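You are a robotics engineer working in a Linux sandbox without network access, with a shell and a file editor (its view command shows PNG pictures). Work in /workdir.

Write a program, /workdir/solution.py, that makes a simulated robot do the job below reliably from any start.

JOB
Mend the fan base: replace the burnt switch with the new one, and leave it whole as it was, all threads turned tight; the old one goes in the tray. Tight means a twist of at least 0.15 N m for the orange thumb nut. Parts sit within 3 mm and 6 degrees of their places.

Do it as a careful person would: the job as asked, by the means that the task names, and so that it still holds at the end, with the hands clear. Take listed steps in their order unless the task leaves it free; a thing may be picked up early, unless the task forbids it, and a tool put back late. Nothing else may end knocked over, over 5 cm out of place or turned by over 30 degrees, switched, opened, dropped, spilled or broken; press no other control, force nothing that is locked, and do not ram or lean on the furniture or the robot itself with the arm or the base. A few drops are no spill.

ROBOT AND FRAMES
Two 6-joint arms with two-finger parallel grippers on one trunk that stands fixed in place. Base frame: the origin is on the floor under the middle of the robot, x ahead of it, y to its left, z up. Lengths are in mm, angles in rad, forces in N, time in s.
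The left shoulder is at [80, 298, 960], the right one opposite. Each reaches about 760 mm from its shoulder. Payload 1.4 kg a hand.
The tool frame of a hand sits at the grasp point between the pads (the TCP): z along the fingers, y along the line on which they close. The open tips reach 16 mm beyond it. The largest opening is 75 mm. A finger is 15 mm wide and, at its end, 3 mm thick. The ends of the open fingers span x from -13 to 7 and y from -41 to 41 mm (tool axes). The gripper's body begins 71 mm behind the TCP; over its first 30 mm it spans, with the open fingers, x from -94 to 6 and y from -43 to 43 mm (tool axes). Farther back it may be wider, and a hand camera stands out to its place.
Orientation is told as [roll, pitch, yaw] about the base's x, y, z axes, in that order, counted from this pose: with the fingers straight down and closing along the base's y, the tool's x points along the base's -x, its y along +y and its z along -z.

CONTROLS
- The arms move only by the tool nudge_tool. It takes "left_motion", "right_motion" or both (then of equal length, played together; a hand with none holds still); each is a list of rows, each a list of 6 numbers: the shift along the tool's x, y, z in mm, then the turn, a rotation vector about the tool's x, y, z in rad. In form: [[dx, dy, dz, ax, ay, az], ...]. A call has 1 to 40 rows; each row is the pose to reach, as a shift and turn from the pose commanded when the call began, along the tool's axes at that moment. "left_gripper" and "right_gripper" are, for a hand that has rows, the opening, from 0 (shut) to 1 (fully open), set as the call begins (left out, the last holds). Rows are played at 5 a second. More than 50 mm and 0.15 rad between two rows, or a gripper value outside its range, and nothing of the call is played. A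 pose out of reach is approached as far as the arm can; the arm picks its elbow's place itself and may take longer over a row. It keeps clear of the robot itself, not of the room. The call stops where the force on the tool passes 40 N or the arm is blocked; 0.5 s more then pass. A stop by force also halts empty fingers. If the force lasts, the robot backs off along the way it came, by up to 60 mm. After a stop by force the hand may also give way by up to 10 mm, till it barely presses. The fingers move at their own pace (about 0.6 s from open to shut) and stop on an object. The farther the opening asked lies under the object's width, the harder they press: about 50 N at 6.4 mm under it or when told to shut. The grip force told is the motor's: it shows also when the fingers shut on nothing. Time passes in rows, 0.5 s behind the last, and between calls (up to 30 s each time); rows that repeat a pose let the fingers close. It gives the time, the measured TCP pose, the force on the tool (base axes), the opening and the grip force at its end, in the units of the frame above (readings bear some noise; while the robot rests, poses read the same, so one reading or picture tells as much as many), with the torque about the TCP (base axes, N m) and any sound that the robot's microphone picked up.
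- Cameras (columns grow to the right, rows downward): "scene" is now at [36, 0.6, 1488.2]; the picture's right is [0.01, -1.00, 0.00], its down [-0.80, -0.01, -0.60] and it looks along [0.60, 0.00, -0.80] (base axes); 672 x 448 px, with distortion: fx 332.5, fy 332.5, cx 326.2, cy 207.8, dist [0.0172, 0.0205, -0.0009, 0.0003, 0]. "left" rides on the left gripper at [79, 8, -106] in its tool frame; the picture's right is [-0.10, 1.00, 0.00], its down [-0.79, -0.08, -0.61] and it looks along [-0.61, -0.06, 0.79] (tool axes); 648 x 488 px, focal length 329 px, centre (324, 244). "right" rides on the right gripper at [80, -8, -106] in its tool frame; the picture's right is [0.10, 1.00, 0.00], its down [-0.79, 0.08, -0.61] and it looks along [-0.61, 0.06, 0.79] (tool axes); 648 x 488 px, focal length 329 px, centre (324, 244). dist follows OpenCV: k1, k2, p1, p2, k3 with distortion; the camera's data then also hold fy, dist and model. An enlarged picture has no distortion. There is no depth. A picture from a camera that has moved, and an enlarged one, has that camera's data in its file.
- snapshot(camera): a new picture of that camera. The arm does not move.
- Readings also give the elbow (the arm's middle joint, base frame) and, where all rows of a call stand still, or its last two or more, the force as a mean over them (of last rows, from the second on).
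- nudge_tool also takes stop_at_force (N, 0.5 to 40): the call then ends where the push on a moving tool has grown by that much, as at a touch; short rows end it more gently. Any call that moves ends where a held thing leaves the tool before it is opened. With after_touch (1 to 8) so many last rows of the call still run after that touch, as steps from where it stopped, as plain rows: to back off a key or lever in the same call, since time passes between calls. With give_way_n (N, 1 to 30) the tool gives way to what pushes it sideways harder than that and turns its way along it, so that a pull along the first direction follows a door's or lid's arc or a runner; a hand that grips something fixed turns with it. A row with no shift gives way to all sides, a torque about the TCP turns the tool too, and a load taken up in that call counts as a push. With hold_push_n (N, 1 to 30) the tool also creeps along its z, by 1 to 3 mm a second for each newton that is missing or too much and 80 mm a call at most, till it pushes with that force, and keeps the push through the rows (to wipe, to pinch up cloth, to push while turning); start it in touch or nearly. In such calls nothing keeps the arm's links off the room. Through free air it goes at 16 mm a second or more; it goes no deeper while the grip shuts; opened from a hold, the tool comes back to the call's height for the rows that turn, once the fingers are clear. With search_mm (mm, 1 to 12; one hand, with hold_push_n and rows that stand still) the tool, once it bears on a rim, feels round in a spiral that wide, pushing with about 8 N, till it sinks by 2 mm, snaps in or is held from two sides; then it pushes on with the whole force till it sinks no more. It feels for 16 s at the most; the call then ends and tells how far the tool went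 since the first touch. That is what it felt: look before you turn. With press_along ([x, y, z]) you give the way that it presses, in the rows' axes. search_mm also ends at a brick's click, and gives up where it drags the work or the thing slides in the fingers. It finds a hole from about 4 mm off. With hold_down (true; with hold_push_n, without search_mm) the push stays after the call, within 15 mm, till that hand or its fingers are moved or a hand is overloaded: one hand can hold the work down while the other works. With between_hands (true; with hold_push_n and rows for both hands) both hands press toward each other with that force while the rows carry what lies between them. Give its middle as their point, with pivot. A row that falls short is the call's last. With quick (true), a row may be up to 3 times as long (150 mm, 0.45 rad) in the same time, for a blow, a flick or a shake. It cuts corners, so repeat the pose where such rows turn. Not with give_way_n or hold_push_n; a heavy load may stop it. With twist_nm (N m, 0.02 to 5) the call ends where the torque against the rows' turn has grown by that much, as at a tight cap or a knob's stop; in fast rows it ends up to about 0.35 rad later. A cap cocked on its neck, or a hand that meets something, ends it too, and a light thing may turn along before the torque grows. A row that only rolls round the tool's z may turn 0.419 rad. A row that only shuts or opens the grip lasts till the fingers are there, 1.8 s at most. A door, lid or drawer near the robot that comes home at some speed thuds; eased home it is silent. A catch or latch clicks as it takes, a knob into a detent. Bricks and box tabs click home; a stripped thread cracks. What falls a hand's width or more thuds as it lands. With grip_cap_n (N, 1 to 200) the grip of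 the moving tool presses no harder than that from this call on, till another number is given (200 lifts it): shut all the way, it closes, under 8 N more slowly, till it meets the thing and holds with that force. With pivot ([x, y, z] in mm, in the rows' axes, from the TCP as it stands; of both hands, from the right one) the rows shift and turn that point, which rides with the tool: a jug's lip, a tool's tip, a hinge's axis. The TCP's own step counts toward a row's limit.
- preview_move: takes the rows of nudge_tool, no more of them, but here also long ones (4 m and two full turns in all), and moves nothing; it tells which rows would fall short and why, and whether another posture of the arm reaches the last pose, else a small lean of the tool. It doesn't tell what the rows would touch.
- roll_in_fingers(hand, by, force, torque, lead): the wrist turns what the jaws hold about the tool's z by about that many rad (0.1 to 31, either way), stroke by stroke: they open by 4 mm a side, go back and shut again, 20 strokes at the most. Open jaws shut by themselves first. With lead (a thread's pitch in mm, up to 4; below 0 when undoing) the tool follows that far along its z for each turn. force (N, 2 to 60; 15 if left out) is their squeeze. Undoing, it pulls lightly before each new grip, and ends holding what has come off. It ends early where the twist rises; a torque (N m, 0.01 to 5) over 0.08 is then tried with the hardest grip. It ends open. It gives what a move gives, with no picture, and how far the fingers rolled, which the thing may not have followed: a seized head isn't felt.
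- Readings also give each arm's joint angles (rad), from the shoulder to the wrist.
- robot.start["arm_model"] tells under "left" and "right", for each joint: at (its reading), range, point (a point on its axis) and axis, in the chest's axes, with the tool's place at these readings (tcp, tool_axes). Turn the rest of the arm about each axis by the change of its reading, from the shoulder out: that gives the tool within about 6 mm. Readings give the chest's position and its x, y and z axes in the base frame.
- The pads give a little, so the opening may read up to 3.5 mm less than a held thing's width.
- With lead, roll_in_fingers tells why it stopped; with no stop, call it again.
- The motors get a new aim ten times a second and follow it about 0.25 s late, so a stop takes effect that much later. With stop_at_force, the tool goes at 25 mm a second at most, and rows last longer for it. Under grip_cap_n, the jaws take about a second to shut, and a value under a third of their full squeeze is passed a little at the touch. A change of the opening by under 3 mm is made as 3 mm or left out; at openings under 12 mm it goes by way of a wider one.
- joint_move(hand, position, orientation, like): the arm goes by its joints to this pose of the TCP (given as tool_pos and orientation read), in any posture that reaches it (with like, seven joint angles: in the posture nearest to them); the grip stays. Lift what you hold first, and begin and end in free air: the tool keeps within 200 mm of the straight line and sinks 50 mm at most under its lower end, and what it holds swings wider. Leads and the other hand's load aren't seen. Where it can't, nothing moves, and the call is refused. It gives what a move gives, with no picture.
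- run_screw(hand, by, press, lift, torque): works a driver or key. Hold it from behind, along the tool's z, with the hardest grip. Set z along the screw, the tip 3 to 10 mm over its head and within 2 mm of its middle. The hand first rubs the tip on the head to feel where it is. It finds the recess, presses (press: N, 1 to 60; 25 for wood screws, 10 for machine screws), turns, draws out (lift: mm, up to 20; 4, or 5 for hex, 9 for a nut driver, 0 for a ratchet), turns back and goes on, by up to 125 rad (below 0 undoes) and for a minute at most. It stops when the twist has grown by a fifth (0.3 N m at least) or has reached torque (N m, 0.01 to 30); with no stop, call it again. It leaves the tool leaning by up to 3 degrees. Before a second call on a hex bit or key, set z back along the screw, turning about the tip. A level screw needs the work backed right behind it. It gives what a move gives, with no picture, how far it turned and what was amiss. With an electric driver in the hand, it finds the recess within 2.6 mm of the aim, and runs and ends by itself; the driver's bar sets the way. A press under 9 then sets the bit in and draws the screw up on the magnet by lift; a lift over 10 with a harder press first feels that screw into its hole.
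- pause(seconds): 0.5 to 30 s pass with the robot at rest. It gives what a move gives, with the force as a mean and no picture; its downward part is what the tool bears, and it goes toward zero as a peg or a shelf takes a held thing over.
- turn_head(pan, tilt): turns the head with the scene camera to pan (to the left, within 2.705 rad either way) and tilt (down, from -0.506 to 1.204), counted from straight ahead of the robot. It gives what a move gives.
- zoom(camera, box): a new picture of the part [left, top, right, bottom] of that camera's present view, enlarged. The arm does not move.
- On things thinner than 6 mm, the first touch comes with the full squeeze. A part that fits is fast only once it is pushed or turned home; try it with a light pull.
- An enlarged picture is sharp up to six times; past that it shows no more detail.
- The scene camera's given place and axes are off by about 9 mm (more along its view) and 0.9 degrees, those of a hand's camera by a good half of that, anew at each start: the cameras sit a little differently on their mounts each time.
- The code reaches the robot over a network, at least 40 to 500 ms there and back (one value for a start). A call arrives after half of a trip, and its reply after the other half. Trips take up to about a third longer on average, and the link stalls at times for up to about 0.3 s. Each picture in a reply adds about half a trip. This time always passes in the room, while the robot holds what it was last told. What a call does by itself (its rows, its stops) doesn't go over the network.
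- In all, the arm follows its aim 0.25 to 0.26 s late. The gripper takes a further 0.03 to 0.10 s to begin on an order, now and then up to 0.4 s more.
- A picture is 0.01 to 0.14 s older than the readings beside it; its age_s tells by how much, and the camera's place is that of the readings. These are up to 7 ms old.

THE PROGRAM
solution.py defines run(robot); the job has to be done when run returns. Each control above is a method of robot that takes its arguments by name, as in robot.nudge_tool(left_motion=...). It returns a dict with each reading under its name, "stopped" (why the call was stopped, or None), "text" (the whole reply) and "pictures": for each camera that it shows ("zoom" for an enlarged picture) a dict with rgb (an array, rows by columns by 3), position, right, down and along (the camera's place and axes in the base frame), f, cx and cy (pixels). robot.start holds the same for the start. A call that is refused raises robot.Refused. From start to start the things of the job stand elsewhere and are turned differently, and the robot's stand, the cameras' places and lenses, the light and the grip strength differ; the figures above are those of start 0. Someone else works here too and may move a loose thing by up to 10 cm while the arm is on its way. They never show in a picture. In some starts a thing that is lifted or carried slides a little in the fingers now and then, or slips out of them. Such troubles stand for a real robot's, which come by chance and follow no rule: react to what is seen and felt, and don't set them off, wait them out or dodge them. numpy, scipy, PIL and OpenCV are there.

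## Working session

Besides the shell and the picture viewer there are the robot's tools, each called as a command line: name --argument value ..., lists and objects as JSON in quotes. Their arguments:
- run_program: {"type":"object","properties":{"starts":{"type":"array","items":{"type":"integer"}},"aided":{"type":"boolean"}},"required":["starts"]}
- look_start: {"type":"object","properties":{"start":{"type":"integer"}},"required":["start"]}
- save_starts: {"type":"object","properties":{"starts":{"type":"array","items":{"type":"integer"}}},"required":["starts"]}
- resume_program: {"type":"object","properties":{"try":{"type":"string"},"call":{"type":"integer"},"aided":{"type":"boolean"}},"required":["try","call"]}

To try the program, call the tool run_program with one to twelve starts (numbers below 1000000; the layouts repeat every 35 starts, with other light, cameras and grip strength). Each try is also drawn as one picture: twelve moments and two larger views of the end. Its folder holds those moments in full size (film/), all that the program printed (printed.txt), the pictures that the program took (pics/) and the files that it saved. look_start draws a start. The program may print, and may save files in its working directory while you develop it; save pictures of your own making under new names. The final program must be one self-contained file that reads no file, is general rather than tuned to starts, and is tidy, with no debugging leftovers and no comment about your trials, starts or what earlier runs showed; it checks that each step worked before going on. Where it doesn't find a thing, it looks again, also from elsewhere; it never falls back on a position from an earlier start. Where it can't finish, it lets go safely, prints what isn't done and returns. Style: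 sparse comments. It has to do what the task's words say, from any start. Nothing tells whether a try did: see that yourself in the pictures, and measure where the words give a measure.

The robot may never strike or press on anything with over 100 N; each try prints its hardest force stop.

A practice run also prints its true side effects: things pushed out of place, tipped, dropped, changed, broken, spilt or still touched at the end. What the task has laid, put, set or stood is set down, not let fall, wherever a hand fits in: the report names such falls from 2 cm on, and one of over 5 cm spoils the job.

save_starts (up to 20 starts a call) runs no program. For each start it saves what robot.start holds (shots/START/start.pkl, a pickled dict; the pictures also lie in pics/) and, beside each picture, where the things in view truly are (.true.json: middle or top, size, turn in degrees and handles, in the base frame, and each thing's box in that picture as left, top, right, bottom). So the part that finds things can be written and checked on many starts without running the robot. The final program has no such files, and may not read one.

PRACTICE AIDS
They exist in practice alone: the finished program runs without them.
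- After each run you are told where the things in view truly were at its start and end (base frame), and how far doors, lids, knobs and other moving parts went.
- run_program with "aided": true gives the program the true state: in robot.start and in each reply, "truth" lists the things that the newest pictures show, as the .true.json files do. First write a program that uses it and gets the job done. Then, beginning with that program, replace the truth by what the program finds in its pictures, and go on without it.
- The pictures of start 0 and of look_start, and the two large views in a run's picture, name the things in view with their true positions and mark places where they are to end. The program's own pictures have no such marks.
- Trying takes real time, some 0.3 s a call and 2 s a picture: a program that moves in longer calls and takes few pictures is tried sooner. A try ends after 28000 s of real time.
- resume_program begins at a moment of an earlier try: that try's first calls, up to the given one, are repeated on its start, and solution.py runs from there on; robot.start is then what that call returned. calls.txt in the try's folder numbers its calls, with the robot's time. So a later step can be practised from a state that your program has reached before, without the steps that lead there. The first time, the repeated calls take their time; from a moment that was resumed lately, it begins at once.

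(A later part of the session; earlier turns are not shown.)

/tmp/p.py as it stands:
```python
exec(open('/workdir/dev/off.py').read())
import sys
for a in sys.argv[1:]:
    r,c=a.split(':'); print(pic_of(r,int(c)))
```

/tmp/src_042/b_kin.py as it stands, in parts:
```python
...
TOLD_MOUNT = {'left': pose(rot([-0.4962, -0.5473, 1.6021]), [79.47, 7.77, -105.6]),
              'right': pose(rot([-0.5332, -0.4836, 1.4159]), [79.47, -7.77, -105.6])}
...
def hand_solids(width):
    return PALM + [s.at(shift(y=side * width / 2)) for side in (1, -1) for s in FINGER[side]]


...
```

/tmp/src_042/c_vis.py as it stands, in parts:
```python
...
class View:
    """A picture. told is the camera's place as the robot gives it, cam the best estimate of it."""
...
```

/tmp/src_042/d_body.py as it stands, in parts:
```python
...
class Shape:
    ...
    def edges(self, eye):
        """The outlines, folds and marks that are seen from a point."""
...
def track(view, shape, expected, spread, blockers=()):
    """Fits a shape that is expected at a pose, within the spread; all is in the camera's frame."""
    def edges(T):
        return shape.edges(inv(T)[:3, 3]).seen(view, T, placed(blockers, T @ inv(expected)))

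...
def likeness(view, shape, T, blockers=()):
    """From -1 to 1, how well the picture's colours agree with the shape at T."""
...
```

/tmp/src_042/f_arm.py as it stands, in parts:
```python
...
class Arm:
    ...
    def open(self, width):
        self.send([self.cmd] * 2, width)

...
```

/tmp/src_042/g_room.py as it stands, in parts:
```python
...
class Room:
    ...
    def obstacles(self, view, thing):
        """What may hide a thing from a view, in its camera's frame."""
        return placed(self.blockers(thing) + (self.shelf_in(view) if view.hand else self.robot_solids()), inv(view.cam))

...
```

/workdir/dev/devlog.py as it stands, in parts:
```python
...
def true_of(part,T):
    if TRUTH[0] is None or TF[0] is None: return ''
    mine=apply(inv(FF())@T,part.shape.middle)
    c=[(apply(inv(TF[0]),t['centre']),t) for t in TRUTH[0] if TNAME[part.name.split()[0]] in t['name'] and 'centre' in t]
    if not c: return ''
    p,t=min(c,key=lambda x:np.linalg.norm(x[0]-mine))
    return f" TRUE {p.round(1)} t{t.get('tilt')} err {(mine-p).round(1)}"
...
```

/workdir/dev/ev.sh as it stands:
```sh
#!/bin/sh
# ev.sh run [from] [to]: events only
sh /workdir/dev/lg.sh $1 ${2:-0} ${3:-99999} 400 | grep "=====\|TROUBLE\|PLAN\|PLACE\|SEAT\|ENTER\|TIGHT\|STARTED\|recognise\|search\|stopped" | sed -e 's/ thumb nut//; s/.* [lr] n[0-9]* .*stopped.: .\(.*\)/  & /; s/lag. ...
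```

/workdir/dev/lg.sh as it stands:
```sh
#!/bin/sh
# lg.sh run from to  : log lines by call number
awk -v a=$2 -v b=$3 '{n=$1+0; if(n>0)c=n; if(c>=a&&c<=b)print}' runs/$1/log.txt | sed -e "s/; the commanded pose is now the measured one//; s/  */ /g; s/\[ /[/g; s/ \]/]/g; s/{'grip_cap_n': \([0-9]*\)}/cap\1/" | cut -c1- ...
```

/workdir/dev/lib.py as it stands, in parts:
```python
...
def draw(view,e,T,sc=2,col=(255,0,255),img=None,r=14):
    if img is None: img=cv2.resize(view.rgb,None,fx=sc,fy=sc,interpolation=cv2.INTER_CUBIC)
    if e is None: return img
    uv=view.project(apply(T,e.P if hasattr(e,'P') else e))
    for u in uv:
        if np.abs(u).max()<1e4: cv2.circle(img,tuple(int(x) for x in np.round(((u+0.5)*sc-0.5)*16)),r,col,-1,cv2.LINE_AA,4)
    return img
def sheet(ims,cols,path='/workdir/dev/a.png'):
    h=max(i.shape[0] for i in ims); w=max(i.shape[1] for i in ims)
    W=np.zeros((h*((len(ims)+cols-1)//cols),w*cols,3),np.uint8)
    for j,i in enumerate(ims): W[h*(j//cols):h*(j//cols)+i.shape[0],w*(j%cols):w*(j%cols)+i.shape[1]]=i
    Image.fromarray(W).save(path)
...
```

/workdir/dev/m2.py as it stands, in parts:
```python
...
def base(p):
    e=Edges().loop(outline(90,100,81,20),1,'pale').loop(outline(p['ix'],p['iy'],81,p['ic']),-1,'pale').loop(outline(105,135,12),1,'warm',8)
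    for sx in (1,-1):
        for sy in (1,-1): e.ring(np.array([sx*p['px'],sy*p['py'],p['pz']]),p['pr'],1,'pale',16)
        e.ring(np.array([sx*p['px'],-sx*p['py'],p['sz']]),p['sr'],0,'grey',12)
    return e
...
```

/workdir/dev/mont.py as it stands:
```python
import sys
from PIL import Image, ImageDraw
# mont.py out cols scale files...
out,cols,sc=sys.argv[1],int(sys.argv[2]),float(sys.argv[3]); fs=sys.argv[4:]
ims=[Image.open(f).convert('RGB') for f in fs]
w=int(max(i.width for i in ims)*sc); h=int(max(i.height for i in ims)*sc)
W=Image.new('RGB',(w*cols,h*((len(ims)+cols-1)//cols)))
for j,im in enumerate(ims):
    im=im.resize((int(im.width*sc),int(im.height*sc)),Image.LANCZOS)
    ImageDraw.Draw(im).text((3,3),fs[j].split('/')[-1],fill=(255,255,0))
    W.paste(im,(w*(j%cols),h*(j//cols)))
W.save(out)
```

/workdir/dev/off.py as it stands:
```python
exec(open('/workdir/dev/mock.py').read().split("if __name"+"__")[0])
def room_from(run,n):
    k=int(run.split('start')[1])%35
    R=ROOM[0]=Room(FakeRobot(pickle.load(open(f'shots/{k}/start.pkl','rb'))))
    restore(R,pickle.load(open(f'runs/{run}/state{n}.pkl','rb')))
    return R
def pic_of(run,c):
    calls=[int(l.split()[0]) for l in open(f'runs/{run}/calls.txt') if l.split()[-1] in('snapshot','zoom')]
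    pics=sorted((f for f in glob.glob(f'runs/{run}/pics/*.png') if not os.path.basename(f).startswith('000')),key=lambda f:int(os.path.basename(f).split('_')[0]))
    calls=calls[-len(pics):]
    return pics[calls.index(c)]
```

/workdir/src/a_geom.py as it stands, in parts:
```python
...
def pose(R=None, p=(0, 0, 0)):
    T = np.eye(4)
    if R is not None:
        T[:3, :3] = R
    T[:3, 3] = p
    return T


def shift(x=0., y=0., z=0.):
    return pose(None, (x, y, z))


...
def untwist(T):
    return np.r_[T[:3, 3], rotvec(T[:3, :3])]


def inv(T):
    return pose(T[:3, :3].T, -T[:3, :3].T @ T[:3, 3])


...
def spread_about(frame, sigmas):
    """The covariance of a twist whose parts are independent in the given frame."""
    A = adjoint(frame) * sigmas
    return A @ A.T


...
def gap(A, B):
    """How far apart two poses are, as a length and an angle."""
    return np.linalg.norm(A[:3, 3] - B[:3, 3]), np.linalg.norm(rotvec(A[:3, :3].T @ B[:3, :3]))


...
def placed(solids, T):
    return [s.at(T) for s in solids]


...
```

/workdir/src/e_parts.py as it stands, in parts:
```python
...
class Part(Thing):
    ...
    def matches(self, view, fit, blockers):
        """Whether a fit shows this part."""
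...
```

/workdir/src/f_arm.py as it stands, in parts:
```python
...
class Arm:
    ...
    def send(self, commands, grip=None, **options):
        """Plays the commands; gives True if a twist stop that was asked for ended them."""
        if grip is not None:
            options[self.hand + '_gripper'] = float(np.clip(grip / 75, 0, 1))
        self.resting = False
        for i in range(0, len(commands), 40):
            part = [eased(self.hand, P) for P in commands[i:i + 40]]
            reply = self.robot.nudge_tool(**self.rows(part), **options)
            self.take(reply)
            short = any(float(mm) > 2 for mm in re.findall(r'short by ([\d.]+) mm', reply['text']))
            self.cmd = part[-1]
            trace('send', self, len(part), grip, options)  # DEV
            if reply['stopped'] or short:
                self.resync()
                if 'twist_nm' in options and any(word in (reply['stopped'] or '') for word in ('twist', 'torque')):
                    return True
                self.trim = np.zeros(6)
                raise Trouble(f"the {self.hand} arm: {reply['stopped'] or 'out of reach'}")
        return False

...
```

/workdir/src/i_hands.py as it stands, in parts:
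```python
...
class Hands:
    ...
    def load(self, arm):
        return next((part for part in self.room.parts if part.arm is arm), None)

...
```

View /tmp/m.png

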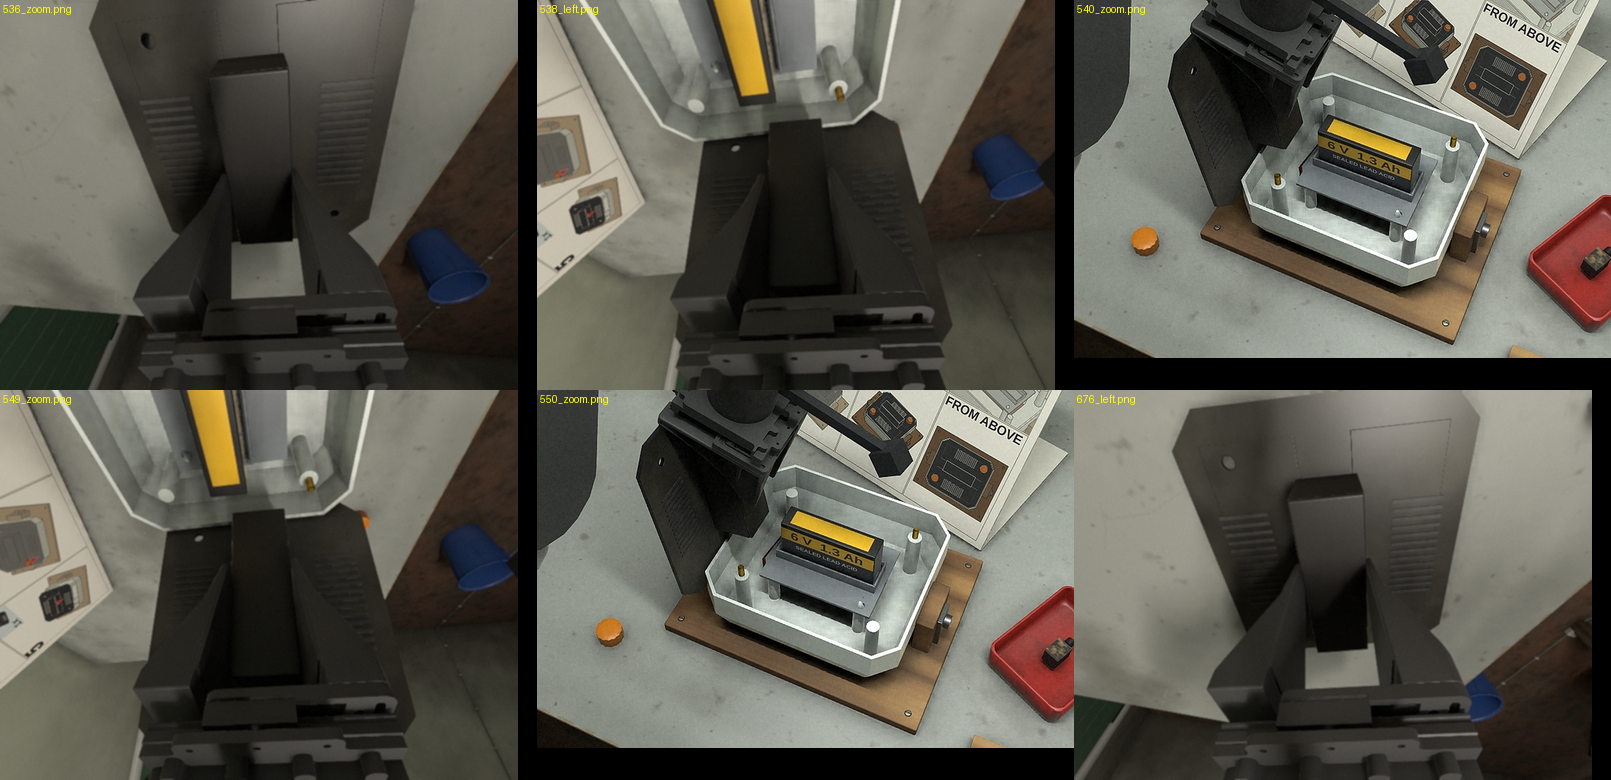

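run_program --starts '[108,105,112,113,114,115,116,117,118,119,120,121]' --aided true

```text
start 108: the program ran to its end; ended at 2151 s after 936 calls; force stops 0; side effects: none; picture: runs/043_start108/film.png
truly, at the start (base frame, mm): black base cover middle [480.0, 200.0, 838.0], turned -90.0 degrees; new switch middle [398.0, 57.0, 752.0], turned 0.0 degrees; orange thumb nut middle [424.0, 268.0, 828.0], turned -90.0 degrees; orange thumb nut middle [536.0, 132.0, 828.0], turned -90.0 degrees; scrap top [510.0, -36.0, 744.0], turned 153.0 degrees; switch block middle [370.0, -40.0, 745.0], turned -90.0 degrees; tray middle [510.0, -36.0, 754.0], turned 153.0 degrees
truly, at the end (base frame, mm): black base cover middle [479.0, 199.0, 838.0], turned -90.0 degrees; orange thumb nut middle [424.0, 268.0, 828.0], turned -79.0 degrees; orange thumb nut middle [536.0, 132.0, 828.0], turned -136.0 degrees; burnt switch middle [499.0, -57.0, 752.0], turned -26.0 degrees; scrap top [510.0, -36.0, 744.0], turned 153.0 degrees; bulb housing middle [460.0, -648.0, 781.0], turned -65.0 degrees; bulb housing middle [460.0, -730.0, 781.0], turned -105.0 degrees; housing board middle [460.0, -730.0, 751.0], turned -90.0 degrees; bulb housing middle [460.0, -812.0, 781.0], turned -50.0 degrees
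done 936 troubles [341, 357, 383, 408]

start 105: the program ran to its end; ended at 2042 s after 1126 calls; force stops 0; side effects: none; picture: runs/043_start105/film.png
truly, at the start (base frame, mm): black base cover middle [530.0, 150.0, 838.0], turned -90.0 degrees; new switch middle [526.0, -195.0, 748.0], turned 176.0 degrees; orange thumb nut middle [474.0, 218.0, 828.0], turned -90.0 degrees; orange thumb nut middle [586.0, 82.0, 828.0], turned -90.0 degrees; scrap top [550.0, -104.0, 744.0], turned -175.0 degrees; switch block middle [420.0, -90.0, 745.0], turned -90.0 degrees; tray middle [550.0, -104.0, 754.0], turned -175.0 degrees
truly, at the end (base frame, mm): black base cover middle [531.0, 149.0, 838.0], turned -90.0 degrees; orange thumb nut middle [474.0, 218.0, 828.0], turned -32.0 degrees; orange thumb nut middle [586.0, 82.0, 828.0], turned -131.0 degrees; burnt switch middle [550.0, -104.0, 755.0], turned -40.0 degrees; scrap top [551.0, -105.0, 744.0], turned -175.0 degrees; bulb housing middle [510.0, -698.0, 781.0], turned -65.0 degrees; bulb housing middle [510.0, -780.0, 781.0], turned -105.0 degrees
done 1126 troubles []

start 112: the program ran to its end; ended at 2815 s after 978 calls; force stops 0; side effects: none; picture: runs/043_start112/film.png
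truly, at the start (base frame, mm): black base cover middle [480.0, 150.0, 838.0], turned -90.0 degrees; orange thumb nut middle [424.0, 218.0, 828.0], turned -90.0 degrees; orange thumb nut middle [536.0, 82.0, 828.0], turned -90.0 degrees; scrap top [477.0, -85.0, 744.0], turned -106.0 degrees; switch block middle [370.0, -90.0, 745.0], turned -90.0 degrees; tray middle [477.0, -85.0, 754.0], turned -106.0 degrees
truly, at the end (base frame, mm): battery carrier middle [302.0, 83.0, 747.0], turned -89.0 degrees; slim battery middle [302.0, 83.0, 769.0], turned -89.0 degrees; black base cover middle [409.0, 468.0, 762.0], turned -44.0 degrees; new switch middle [602.0, 116.0, 748.0], turned 84.0 degrees; orange thumb nut middle [364.0, 322.0, 748.0], turned -120.0 degrees; orange thumb nut middle [540.0, 371.0, 748.0], turned -61.0 degrees; burnt switch middle [474.0, -85.0, 755.0], turned -17.0 degrees; scrap top [477.0, -85.0, 744.0], turned -107.0 degrees; tray middle [477.0, -85.0, 754.0], turned -107.0 degrees; switch block middle [370.0, -90.0, 745.0], turned -90.0 degrees; leaflet middle [780.0, 98.0, 873.0], turned -74.0 degrees
failed 6 978 Trouble(Trouble('no hand can reach the new switch')) [65, 126, 185, 240, 294, 352, 411, 811, 874, 907, 938, 946, 952, 959, 965, 968, 971, 974, 977]

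start 113: the program ran to its end; ended at 1750 s after 1025 calls; force stops 0; side effects: none; picture: runs/043_start113/film.png
truly, at the start (base frame, mm): black base cover middle [530.0, 150.0, 838.0], turned -90.0 degrees; new switch middle [336.0, 164.0, 748.0], turned 180.0 degrees; orange thumb nut middle [474.0, 218.0, 828.0], turned -90.0 degrees; orange thumb nut middle [586.0, 82.0, 828.0], turned -90.0 degrees; scrap top [606.0, -67.0, 744.0], turned -54.0 degrees; switch block middle [420.0, -90.0, 745.0], turned -90.0 degrees; tray middle [606.0, -67.0, 754.0], turned -54.0 degrees
truly, at the end (base frame, mm): black base cover middle [530.0, 150.0, 838.0], turned -89.0 degrees; orange thumb nut middle [474.0, 218.0, 828.0], turned -89.0 degrees; orange thumb nut middle [586.0, 82.0, 828.0], turned 156.0 degrees; burnt switch middle [608.0, -71.0, 755.0], turned -25.0 degrees; scrap top [608.0, -68.0, 744.0], turned -54.0 degrees; bulb housing middle [510.0, -698.0, 781.0], turned -65.0 degrees; bulb housing middle [510.0, -780.0, 781.0], turned -105.0 degrees
done 1025 troubles [741]

start 114: the program ran to its end; ended at 1657 s after 913 calls; force stops 0; side effects: none; picture: runs/043_start114/film.png
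truly, at the start (base frame, mm): black base cover middle [480.0, 200.0, 838.0], turned -90.0 degrees; new switch middle [339.0, 192.0, 748.0], turned 132.0 degrees; orange thumb nut middle [424.0, 268.0, 828.0], turned -90.0 degrees; orange thumb nut middle [536.0, 132.0, 828.0], turned -90.0 degrees; scrap top [570.0, -100.0, 744.0], turned -90.0 degrees; tray middle [570.0, -100.0, 754.0], turned -90.0 degrees; switch block middle [370.0, -40.0, 745.0], turned -90.0 degrees
truly, at the end (base frame, mm): black base cover middle [481.0, 199.0, 838.0], turned -90.0 degrees; orange thumb nut middle [424.0, 268.0, 828.0], turned -21.0 degrees; orange thumb nut middle [536.0, 132.0, 828.0], turned -79.0 degrees; burnt switch middle [570.0, -102.0, 755.0], turned -45.0 degrees; scrap top [573.0, -102.0, 744.0], turned -90.0 degrees; bulb housing middle [460.0, -648.0, 781.0], turned -65.0 degrees; bulb housing middle [460.0, -730.0, 781.0], turned -105.0 degrees; housing board middle [460.0, -730.0, 751.0], turned -90.0 degrees; bulb housing middle [460.0, -812.0, 781.0], turned -50.0 degrees
done 913 troubles []

start 115: the program ran to its end; ended at 1772 s after 1122 calls; force stops 1, the hardest at 40 N; side effects: none; picture: runs/043_start115/film.png
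truly, at the start (base frame, mm): black base cover middle [530.0, 100.0, 838.0], turned -90.0 degrees; new switch middle [340.0, 9.0, 748.0], turned 88.0 degrees; orange thumb nut middle [474.0, 168.0, 828.0], turned -90.0 degrees; orange thumb nut middle [586.0, 32.0, 828.0], turned -90.0 degrees; scrap top [539.0, -139.0, 744.0], turned -134.0 degrees; switch block middle [420.0, -140.0, 745.0], turned -90.0 degrees; tray middle [539.0, -139.0, 754.0], turned -134.0 degrees
truly, at the end (base frame, mm): black base cover middle [530.0, 100.0, 838.0], turned -90.0 degrees; orange thumb nut middle [474.0, 168.0, 828.0], turned -142.0 degrees; orange thumb nut middle [586.0, 32.0, 828.0], turned -143.0 degrees; burnt switch middle [537.0, -139.0, 755.0], turned -44.0 degrees; scrap top [539.0, -139.0, 744.0], turned -134.0 degrees; bulb housing middle [510.0, -748.0, 781.0], turned -65.0 degrees
done 1122 troubles [337]

start 116: the program ran to its end; ended at 1785 s after 915 calls; force stops 0; side effects: none; picture: runs/043_start116/film.png
truly, at the start (base frame, mm): black base cover middle [445.0, -163.0, 838.0], turned -135.0 degrees; new switch middle [225.0, -146.0, 748.0], turned -124.0 degrees; orange thumb nut middle [454.0, -75.0, 828.0], turned -135.0 degrees; orange thumb nut middle [437.0, -250.0, 828.0], turned -135.0 degrees; scrap top [315.0, -333.0, 744.0], turned -86.0 degrees; tray middle [315.0, -333.0, 754.0], turned -86.0 degrees; switch block middle [198.0, -255.0, 745.0], turned -135.0 degrees; leaflet middle [676.0, -411.0, 873.0], turned -134.0 degrees
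truly, at the end (base frame, mm): black base cover middle [445.0, -164.0, 838.0], turned -135.0 degrees; orange thumb nut middle [454.0, -75.0, 828.0], turned -69.0 degrees; orange thumb nut middle [437.0, -250.0, 828.0], turned 51.0 degrees; burnt switch middle [316.0, -334.0, 755.0], turned 94.0 degrees; scrap top [315.0, -333.0, 744.0], turned -86.0 degrees; tray middle [315.0, -333.0, 754.0], turned -86.0 degrees; switch block middle [198.0, -255.0, 745.0], turned -135.0 degrees
done 915 troubles []

start 117: the program ran to its end; ended at 1507 s after 853 calls; force stops 0; side effects: none; picture: runs/043_start117/film.png
truly, at the start (base frame, mm): black base cover middle [480.0, 200.0, 838.0], turned -90.0 degrees; new switch middle [459.0, -181.0, 748.0], turned 168.0 degrees; orange thumb nut middle [424.0, 268.0, 828.0], turned -90.0 degrees; orange thumb nut middle [536.0, 132.0, 828.0], turned -90.0 degrees; scrap top [519.0, -33.0, 744.0], turned 18.0 degrees; switch block middle [370.0, -40.0, 745.0], turned -90.0 degrees; tray middle [519.0, -33.0, 754.0], turned 18.0 degrees
truly, at the end (base frame, mm): black base cover middle [480.0, 199.0, 838.0], turned -90.0 degrees; orange thumb nut middle [424.0, 268.0, 828.0], turned 41.0 degrees; orange thumb nut middle [536.0, 132.0, 828.0], turned -63.0 degrees; burnt switch middle [517.0, -34.0, 755.0], turned -42.0 degrees; scrap top [519.0, -33.0, 744.0], turned 18.0 degrees; bulb housing middle [460.0, -648.0, 781.0], turned -65.0 degrees; bulb housing middle [460.0, -730.0, 781.0], turned -105.0 degrees; housing board middle [460.0, -730.0, 751.0], turned -90.0 degrees
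done 853 troubles []

start 118: the program ran to its end; ended at 1607 s after 954 calls; force stops 0; side effects: none; picture: runs/043_start118/film.png
truly, at the start (base frame, mm): black base cover middle [530.0, 150.0, 838.0], turned -90.0 degrees; new switch middle [371.0, -264.0, 748.0], turned -132.0 degrees; orange thumb nut middle [474.0, 218.0, 828.0], turned -90.0 degrees; orange thumb nut middle [586.0, 82.0, 828.0], turned -90.0 degrees; scrap top [527.0, -108.0, 744.0], turned -74.0 degrees; switch block middle [420.0, -90.0, 745.0], turned -90.0 degrees; tray middle [527.0, -108.0, 754.0], turned -74.0 degrees
truly, at the end (base frame, mm): black base cover middle [531.0, 149.0, 838.0], turned -90.0 degrees; orange thumb nut middle [474.0, 218.0, 828.0], turned -40.0 degrees; orange thumb nut middle [586.0, 82.0, 828.0], turned -6.0 degrees; burnt switch middle [527.0, -110.0, 755.0], turned -44.0 degrees; scrap top [528.0, -109.0, 744.0], turned -74.0 degrees; bulb housing middle [510.0, -698.0, 781.0], turned -65.0 degrees
done 954 troubles [308]

start 119: the program ran to its end; ended at 1985 s after 949 calls; force stops 0; side effects: none; picture: runs/043_start119/film.png
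truly, at the start (base frame, mm): black base cover middle [530.0, 150.0, 838.0], turned -90.0 degrees; new switch middle [373.0, 180.0, 748.0], turned 17.0 degrees; orange thumb nut middle [474.0, 218.0, 828.0], turned -90.0 degrees; orange thumb nut middle [586.0, 82.0, 828.0], turned -90.0 degrees; scrap top [611.0, -53.0, 744.0], turned -17.0 degrees; switch block middle [420.0, -90.0, 745.0], turned -90.0 degrees; tray middle [611.0, -53.0, 754.0], turned -17.0 degrees
truly, at the end (base frame, mm): black base cover middle [530.0, 150.0, 838.0], turned -89.0 degrees; orange thumb nut middle [474.0, 218.0, 828.0], turned 14.0 degrees; orange thumb nut middle [586.0, 82.0, 828.0], turned -67.0 degrees; burnt switch middle [616.0, -55.0, 755.0], turned -18.0 degrees; scrap top [614.0, -54.0, 744.0], turned -18.0 degrees; bulb housing middle [510.0, -698.0, 781.0], turned -65.0 degrees; bulb housing middle [510.0, -780.0, 781.0], turned -105.0 degrees
done 949 troubles []

start 120: the program ran to its end; ended at 1710 s after 1028 calls; force stops 0; side effects: none; picture: runs/043_start120/film.png
truly, at the start (base frame, mm): black base cover middle [380.0, 100.0, 838.0], turned -90.0 degrees; new switch middle [211.0, 95.0, 748.0], turned 142.0 degrees; orange thumb nut middle [324.0, 168.0, 828.0], turned -90.0 degrees; orange thumb nut middle [436.0, 32.0, 828.0], turned -90.0 degrees; scrap top [362.0, -181.0, 744.0], turned 84.0 degrees; switch block middle [270.0, -140.0, 745.0], turned -90.0 degrees; tray middle [362.0, -181.0, 754.0], turned 84.0 degrees; leaflet middle [685.0, 21.0, 873.0], turned -99.0 degrees
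truly, at the end (base frame, mm): black base cover middle [381.0, 100.0, 838.0], turned -90.0 degrees; orange thumb nut middle [324.0, 168.0, 828.0], turned -103.0 degrees; orange thumb nut middle [436.0, 32.0, 828.0], turned -55.0 degrees; burnt switch middle [361.0, -181.0, 755.0], turned -96.0 degrees; scrap top [362.0, -181.0, 744.0], turned 84.0 degrees; bulb housing middle [360.0, -748.0, 781.0], turned -65.0 degrees; bulb housing middle [360.0, -830.0, 781.0], turned -105.0 degrees; housing board middle [360.0, -830.0, 751.0], turned -90.0 degrees; tray middle [362.0, -181.0, 754.0], turned 84.0 degrees
done 1028 troubles [353, 362]

start 121: the program ran to its end; ended at 1492 s after 825 calls; force stops 0; side effects: none; picture: runs/043_start121/film.png
truly, at the start (base frame, mm): black base cover middle [375.0, -163.0, 838.0], turned -135.0 degrees; new switch middle [258.0, -300.0, 748.0], turned 135.0 degrees; orange thumb nut middle [383.0, -75.0, 828.0], turned -135.0 degrees; orange thumb nut middle [366.0, -250.0, 828.0], turned -135.0 degrees; scrap top [226.0, -438.0, 744.0], turned -135.0 degrees; tray middle [226.0, -438.0, 754.0], turned -135.0 degrees; leaflet middle [644.0, -320.0, 873.0], turned -134.0 degrees
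truly, at the end (base frame, mm): black base cover middle [375.0, -162.0, 838.0], turned -135.0 degrees; orange thumb nut middle [383.0, -75.0, 828.0], turned 25.0 degrees; orange thumb nut middle [366.0, -250.0, 828.0], turned -115.0 degrees; burnt switch middle [229.0, -439.0, 755.0], turned -151.0 degrees; scrap top [226.0, -438.0, 744.0], turned -135.0 degrees; tray middle [226.0, -438.0, 754.0], turned -135.0 degrees
done 825 troubles []
```

```bash
cd /workdir; sh dev/ev.sh 043_start112 0 2000 150 | grep -v "search cover" | awk 'NR<28 || /=====|PLAN|TROUBLE|drag/' | head -90
```

```text
===== 0 find the parts
 7 search leaflet 0.99 [304. -52.2 -1.4] tilt 0.0 yaw 15.3
 7 search tray 0.73 [-4.4 -234.1 -0.5] tilt 0.0 yaw 72.8
 19 recognise new switch 0.6 0.3 
 30 recognise new switch 0.62 0.39 
 33 recognise new switch 0.61 0.22 
 36 recognise new switch 0.55 0.42 
 65 TROUBLE the new switch is not to be found
 80 recognise new switch 0.61 0.26 
 91 recognise new switch 0.66 0.39 
 94 recognise new switch 0.6 0.23 
 97 recognise new switch 0.55 0.36 
 126 TROUBLE the new switch is not to be found
 140 recognise new switch 0.6 0.24 
 153 recognise new switch 0.62 0.38 
 156 recognise new switch 0.65 0.28 
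 159 recognise new switch 0.54 0.36 
 185 TROUBLE the new switch is not to be found
 199 recognise new switch 0.56 0.21 
 212 recognise new switch 0.62 0.37 
 215 recognise new switch 0.6 0.26 
 218 recognise new switch 0.7 0.21 
 240 TROUBLE the new switch is not to be found
 250 recognise new switch 0.61 0.31 
 263 recognise new switch 0.63 0.4 
 266 recognise new switch 0.63 0.21 
 269 recognise new switch 0.52 0.38 
 294 TROUBLE the new switch is not to be found
 352 TROUBLE the new switch is not to be found
 411 TROUBLE the new switch is not to be found
===== 1 take off the near
===== 2 take off the far
===== 3 take off the cover
 688 PLAN cover from [0. 0. 80.] tilt 0.0 yaw 0.0 left width 37 59 roll 0 lean 0 cost 1.77 
===== 4 take out the battery
 729 PLAN battery from [0. 0. 63.] tilt 0.0 yaw 0.0 left width 30.6 52.6 roll 0 lean 0 cost 3.15 
===== 5 put the burnt switch in the tray
 773 PLAN burnt switch from [0. -4. 39.] tilt 0.0 yaw -90.0 left width 16.0 30.0 roll 0 lean 25 cost 0.79 
===== 6 fit the new switch
 811 TROUBLE no hand can reach the new switch
 874 TROUBLE the new switch is not to be found
 893 PLAN new switch from [107.1 -55.7 8.2] tilt 90.0 yaw 90.0 left width 34.0 48.0 roll -8 lean 20 cost 22.77 stops
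 907 TROUBLE the left hand has met something on its way down
 938 TROUBLE no hand can reach the new switch
 946 TROUBLE no hand can reach the new switch
 952 TROUBLE no hand can reach the new switch
 959 TROUBLE no hand can reach the new switch
 965 TROUBLE no hand can reach the new switch
 968 TROUBLE no hand can reach the new switch
 971 TROUBLE no hand can reach the new switch
 974 TROUBLE no hand can reach the new switch
 977 TROUBLE no hand can reach the new switch
```

```bash
cd /workdir; for r in 108 113 115 118 120; do echo "-- $r"; sh dev/ev.sh 043_start$r 0 2000 170 | grep -B2 -A2 TROUBLE | grep -v "^--" | head -24; done
```

```text
-- 108
 340 recognise burnt switch 0.3 0.0 
 341 recognise burnt switch 0.38 0.27 
 341 TROUBLE the burnt switch is not to be seen from the hand
 349 recognise burnt switch 0.13 0.02 
 350 recognise burnt switch 0.44 0.71 [161.2 -479.3 5.4] tilt 72.4 yaw -88.7 TRUE [19. -257. 12.] t90 err [138.8 -229.2 -6.3]
 356 recognise burnt switch 0.21 0.52 
 357 recognise burnt switch 0.26 0.49 
 357 TROUBLE the burnt switch is not to be seen from the hand
 364 recognise burnt switch 0.2 0.04 
 365 recognise burnt switch 0.45 0.4 
 382 recognise burnt switch 0.58 0.25 
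 383 recognise burnt switch 0.33 0.0 
 383 TROUBLE the burnt switch is not to be seen from the hand
 389 recognise burnt switch 0.67 0.06 
 390 recognise burnt switch 0.44 0.32 
 407 recognise burnt switch 0.15 0.0 
 408 recognise burnt switch 0.03 0.62 
 408 TROUBLE the burnt switch is not to be seen from the hand
 415 recognise burnt switch 0.4 0.33 
 416 recognise burnt switch 0.5 0.36 
-- 113
 694 PLACE far [56. -68. 80.] tilt 0.0 yaw 24.0 True
 737 ENTER far [49.8 -62.7 86.9] tilt 5.6 yaw 24.3 6.9256523613317995
 741 TROUBLE the left arm: out of reach
 745 PLACE far [-75.1 237.8 -0.4] tilt 10.0 yaw -30.2 False
 764 PLAN far from [-73.9 237.8 -0.5] tilt 0.0 yaw -30.1 left width 25.5 39.5 roll 0 lean 25 cost 0.67 
-- 115
 311 PLAN burnt switch from [0. -4. 39.] tilt 0.0 yaw -90.0 left width 16.0 30.0 roll 0 lean 35 cost 3.43 stops
 333 PLACE burnt switch [0.1 -234.1 11.1] tilt 0.0 yaw -44.0 True
 337 TROUBLE the burnt switch has slid in the fingers
 341 PLACE burnt switch [-57.7 -175.9 7.1] tilt 0.0 yaw -13.9 False
 362 PLAN burnt switch from [-56.8 -178.2 7.1] tilt 0.0 yaw -14.1 right width 16.0 30.0 roll 0 lean 15 cost 0.13 
-- 118
===== 5 put the burnt switch in the tray
 296 PLAN burnt switch from [-0. -4. 39.] tilt 0.0 yaw -90.0 left width 16.0 30.0 roll 0 lean 35 cost 1.93 
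 308 TROUBLE the fingers missed the burnt switch
 312 PLAN burnt switch from [-0. -4. 39.] tilt 0.0 yaw -90.0 left width 16.0 30.0 roll 0 lean 35 cost 3.44 stops
 330 PLACE burnt switch [-9.3 -252.8 11.1] tilt 0.0 yaw -44.3 True
-- 120
===== 6 fit the new switch
 338 PLAN new switch from [-166.3 -11.7 8.2] tilt 90.0 yaw 141.8 left width 36.03032573070328 48.0 roll -8 lean 42 cost 16.67 stops
 353 TROUBLE the fingers missed the new switch
 357 PLAN new switch from [-166. -14.5 8.2] tilt 90.0 yaw 141.8 left width 36.03032573070328 48.0 roll -8 lean 42 cost 18.38 stops
 362 recognise new switch 0.77 0.24 
 362 TROUBLE the new switch is not to be seen from the hand
 368 recognise new switch 0.36 0.39 
 384 recognise new switch 0.68 0.09 
```

```bash
cd /workdir; cat > dev/t27.py <<'E'
exec(open('/workdir/dev/off.py').read())
run='042_start108'; F=pose(None,[480,200,740])
for c in (459,460,470,471,485,487,488,497,506,622):
    try: p=pic_of(run,c)
    except ValueError: continue
    v=View(load(p)); T=inv(F)@v.told@inv(TOLD_MOUNT['left']); print(c,p[-14:],T[:3,3].round(),'z axis',T[:3,2].round(2),'x',T[:3,0].round(2))
E
python dev/t27.py; sed -n '440,487p' runs/042_start108/calls.txt | awk '{printf "%s:%s:%s ", $1,$2,$NF}' | sed 's/nudge_tool/n/g'; echo; grep -A14 "===== 8" runs/043_start108/log.txt | cut -c1-170; grep -B3 -A8 "PLACE cover \[0\. " runs/043_start108/log.txt | cut -c1-190
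```

```text
470 s/520_left.png [-72. 313.  66.] z axis [ 0.04 -0.03 -1.  ] x [ 0.24 -0.97  0.04]
471 s/521_zoom.png [-72. 313.  66.] z axis [ 0.04 -0.03 -1.  ] x [ 0.24 -0.97  0.04]
485 s/536_zoom.png [-72. 312.  82.] z axis [ 0.03 -0.02 -1.  ] x [ 0.23 -0.97  0.03]
487 s/538_left.png [-21.  55. 171.] z axis [-0.04  0.23 -0.97] x [-0.04 -0.97 -0.23]
488 s/539_zoom.png [-21.  54. 171.] z axis [-0.04  0.23 -0.97] x [-0.04 -0.97 -0.23]
497 s/548_left.png [-17.  54. 171.] z axis [-0.02  0.24 -0.97] x [-0.03 -0.97 -0.24]
506 s/557_left.png [-15.  54. 171.] z axis [-0.02  0.24 -0.97] x [-0.03 -0.97 -0.24]
622 s/676_left.png [-27. 319.  58.] z axis [ 0.03 -0.05 -1.  ] x [ 0.45 -0.89  0.05]
440:989.0:n 441:989.4:snapshot 442:990.3:zoom 443:992.1:n 444:993.3:n 445:994.6:n 446:995.8:n 447:996.3:snapshot 448:997.3:zoom 449:998.9:n 450:1000.0:n 451:1001.2:n 452:1002.4:n 453:1003.6:n 454:1004.7:n 455:1005.9:n 456:1007.1:n 457:1008.3:n 458:1009.7:n 459:1011.4:n 460:1014.3:n 461:1014.8:snapshot 462:1015.7:zoom 463:1024.0:n 464:1024.5:snapshot 465:1025.2:zoom 466:1026.9:n 467:1028.2:n 468:1029.4:n 469:1030.5:n 470:1031.0:snapshot 471:1031.7:zoom 472:1033.4:n 473:1034.7:n 474:1035.8:n 475:1037.1:n 476:1038.2:n 477:1039.5:n 478:1040.7:n 479:1042.8:n 480:1044.0:n 481:1045.2:n 482:1046.3:n 483:1047.6:n 484:1050.0:n 485:1050.5:zoom 486:1057.2:n 487:1057.7:snapshot 
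===== 8 put the cover back
 613 PLAN cover from [-69.5 305.8   4. ] tilt 0.0 yaw 14.8 left width 37 59 roll 0 lean 0 cost 0.03 
 614 1416 l n36 g59 [-69.1 305.6  88.9] lag [ 0.6 -1.2  1.9] [-0.4 -0.  -0.3] F [-2.  -1.4  0.4] M [-0.02 -0.03  0.  ] w 59.5  
 615   sight fan base 0.0 0 change [0. 0. 0.] [-0. -0. -0.]
 616   sight cover 0.76 156 change [ 5.8 -1.5  0.8] [-0.36 -1.09  0.25]
 616     likeness 0.24
 616 LOCATED cover [-71.7 307.1   4. ] tilt 0.0 yaw 14.6
 617 1420 l n2  [-70.6 306.5  76.9] lag [ 1.4 -1.6  3. ] [-0.3 -0.3  0.3] F [-0.3 -0.8  1.4] M [-0.03  0.   -0.02] w 59.5  
 618 1421 l n1  [-71.7 307.4  74.3] lag [ 1.3 -1.7  3.4] [-0.3 -0.3  0.5] F [-0.6 -0.5  0.6] M [-0.01  0.02  0.  ] w 59.5  
 619 1422 l n1  [-71.8 308.3  68.8] lag [ 1.3 -1.3  3.2] [-0.3 -0.3  0.3] F [ 1.2 -0.9  0.6] M [-0.05 -0.02  0.05] w 59.5  
 620 1423 l n1  [-71.8 308.4  65.3] lag [ 1.4 -1.   3.3] [-0.3 -0.3  0.3] F [-0.3 -0.3  0.6] M [ 0.   -0.02  0.05] w 59.5  
 621   sight fan base 0.0 0 change [-0.  0.  0.] [0. 0. 0.]
 622   sight cover 0.73 137 change [ 0.2  0.1 -0. ] [-0.36 -0.35 -0.05]
 622     likeness 0.33
 622 LOCATED cover [-71.7 307.    4. ] tilt 0.0 yaw 14.6
```

```bash
cd /workdir; grep -n "measure cover" runs/043_start108/log.txt | cut -c1-200; c=$(grep "measure cover" runs/043_start108/log.txt | awk '$1>620{print $1; exit}'); python dev/mont.py /tmp/m.png 2 1 $(python /tmp/p.py 042_start108:471 042_start108:485 043_start108:$c 042_start108:622); cat runs/042_start108/pics/536_zoom.json | tr -d ' \n' | cut -c1-500
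```

```text
234: 212   measure cover 0.67 107 change [ 0.1 -0.3 -0.1] [-0.2 -0.1 -0.1]  TRUE [  0.  -1. 152.] t0 err [0.8 2.1 1.3]
239: 215   measure cover 0.73 117 change [0.2 0.  6. ] [-0.  -1.8 -0.1]  TRUE [-69. 305.  41.] t2 err [-0.1  2.1  1.3]
741: 635   measure cover 0.71 112 change [ 1.5 -0.1  0.1] [-0.2 -0.4  0.3]  TRUE [-72. 304.  74.] t1 err [-1.1  2.   1.4]
746: 638   measure cover 0.64 103 change [-0.  -0.1 -0. ] [-0.1 -0.  -0. ]  TRUE [ -2.   0. 157.] t1 err [0.5 0.2 0. ]
756: 647   measure cover 0.68 109 change [ 0.  -0.2  0. ] [-0.4  0.   0. ]  TRUE [ -1.   0. 143.] t1 err [ 0.6  0.7 -1.4]
{"position":[415.6,435.6,929.8],"right":[-0.9903,-0.1357,-0.0271],"down":[-0.1255,0.7981,0.5892],"along":[-0.0584,0.587,-0.8075],"f":328.6,"cx":324.0,"cy":244.0,"age_s":0.056}
```

View /tmp/m.png

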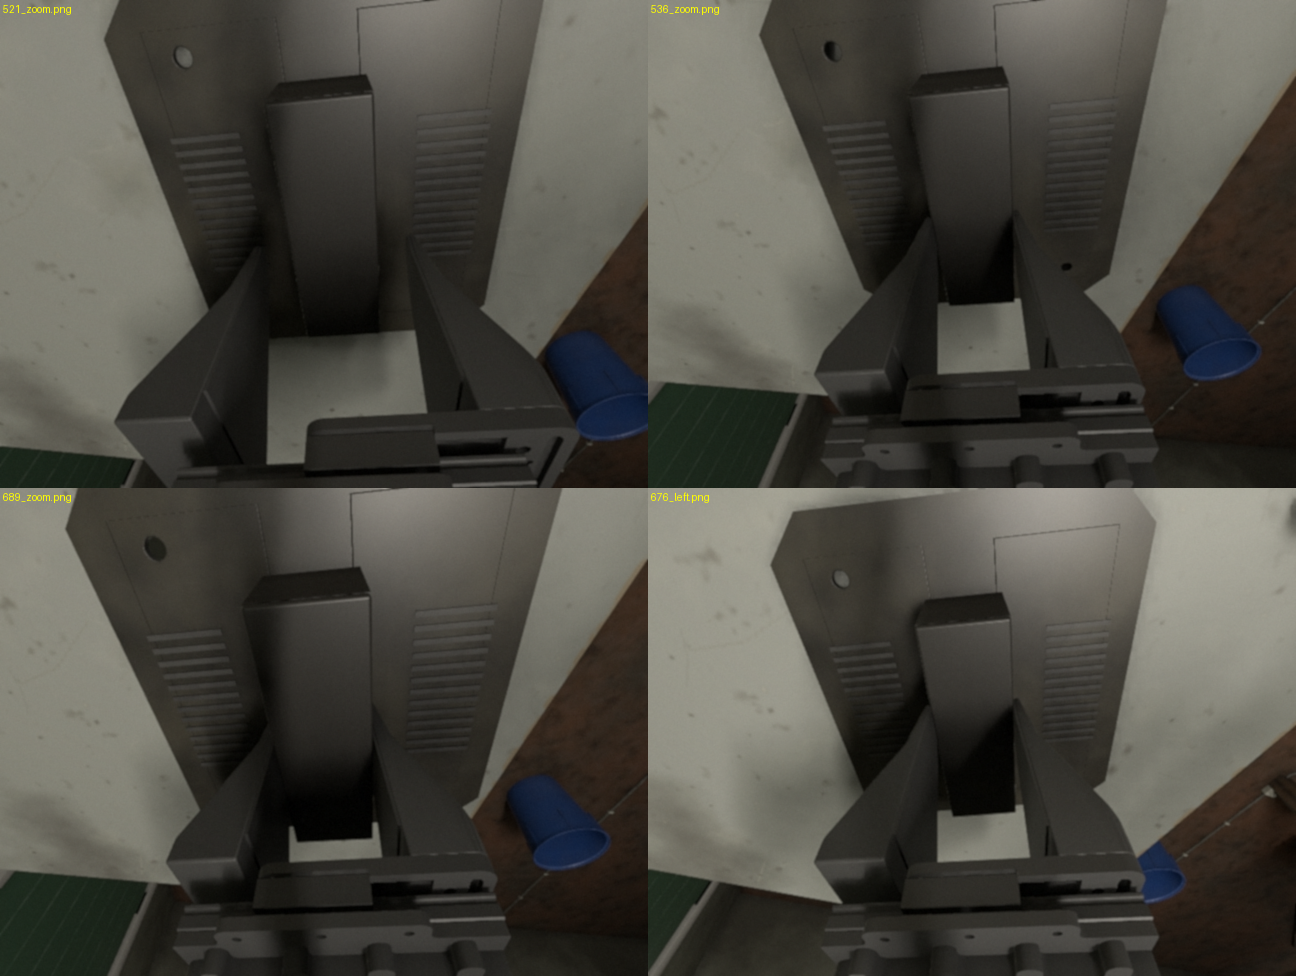

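```bash
cd /workdir; cat > dev/t28.py <<'E'
exec(open('/workdir/dev/off.py').read())
run='042_start108'; R=room_from('043_start108',8); A=R.arms[0]; C=R.cover; A.width=36.8
G=min(C.grips,key=lambda G:gap(C.pose@G,R.base.pose@pose(np.c_[[.23,-.97,0],[-.97,-.23,0],[0,0,-1]],[-72,307,30]))[1])
ims=[]
for c,prev in ((485,None),(488,1),(498,1),(623,1)):
    v=View(load(pic_of(run,c)),A.frame); v.reading=v.told@inv(TOLD_MOUNT[A.hand]); v.cam=A.true_of(v.reading)@A.mount; v.hand=placed(hand_solids(A.width),inv(A.mount))
    if prev is None: H=inv(G)
    pads,others=inv(H)@shift(z=8),R.obstacles(v,C)
    for wide in (1,3):
        spread=spread_about(pads,np.array([1.5*wide,.4,1.5*wide,.012,.06*wide,.012]))
        fit=track(v,C.shape,inv(A.mount)@H,spread,others); N=A.mount@fit.T; d=untwist(N@inv(H))
        ok=C.matches(v,fit,others)
        print(c,wide,round(fit.share,2),fit.count,'like',round(likeness(v,C.shape,fit.T,others),2),ok,d[:3].round(1),np.degrees(d[3:]).round(1))
        ims.append(draw(v,C.shape.edges(inv(fit.T)[:3,3]),fit.T,sc=1,r=18))
        if ok: H=N; break
sheet(ims[:6],3,'/tmp/m.png')
E
python dev/t28.py
```

```text
485 1 0.04 7 like 0.13 False [-0.  -0.1 -0.3] [-0.2  1.9 -0.1]
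485 3 0.12 23 like 0.11 False [ 0.2 -0.2 13.8] [-0.1 21.4  0.4]
488 1 0.1 16 like -0.07 False [-0.3 -0.1  0.6] [-0.2 -3.  -0. ]
488 3 0.1 17 like 0.07 False [-5.6  0.   2.6] [ -0.1 -15.6   0.1]
498 1 0.09 15 like -0.12 False [-1. -0. -0.] [-0.1  1.7 -0.1]
498 3 0.18 28 like -0.18 False [-2.6  0.  -9.4] [0.1 3.3 0. ]
623 1 0.09 15 like 0.08 False [ 0.3 -0.1 -0.5] [ 0.1  5.9 -0.1]
623 3 0.23 36 like 0.24 False [-0.8  0.1  3.7] [  0.1 -19.1   0.1]
```

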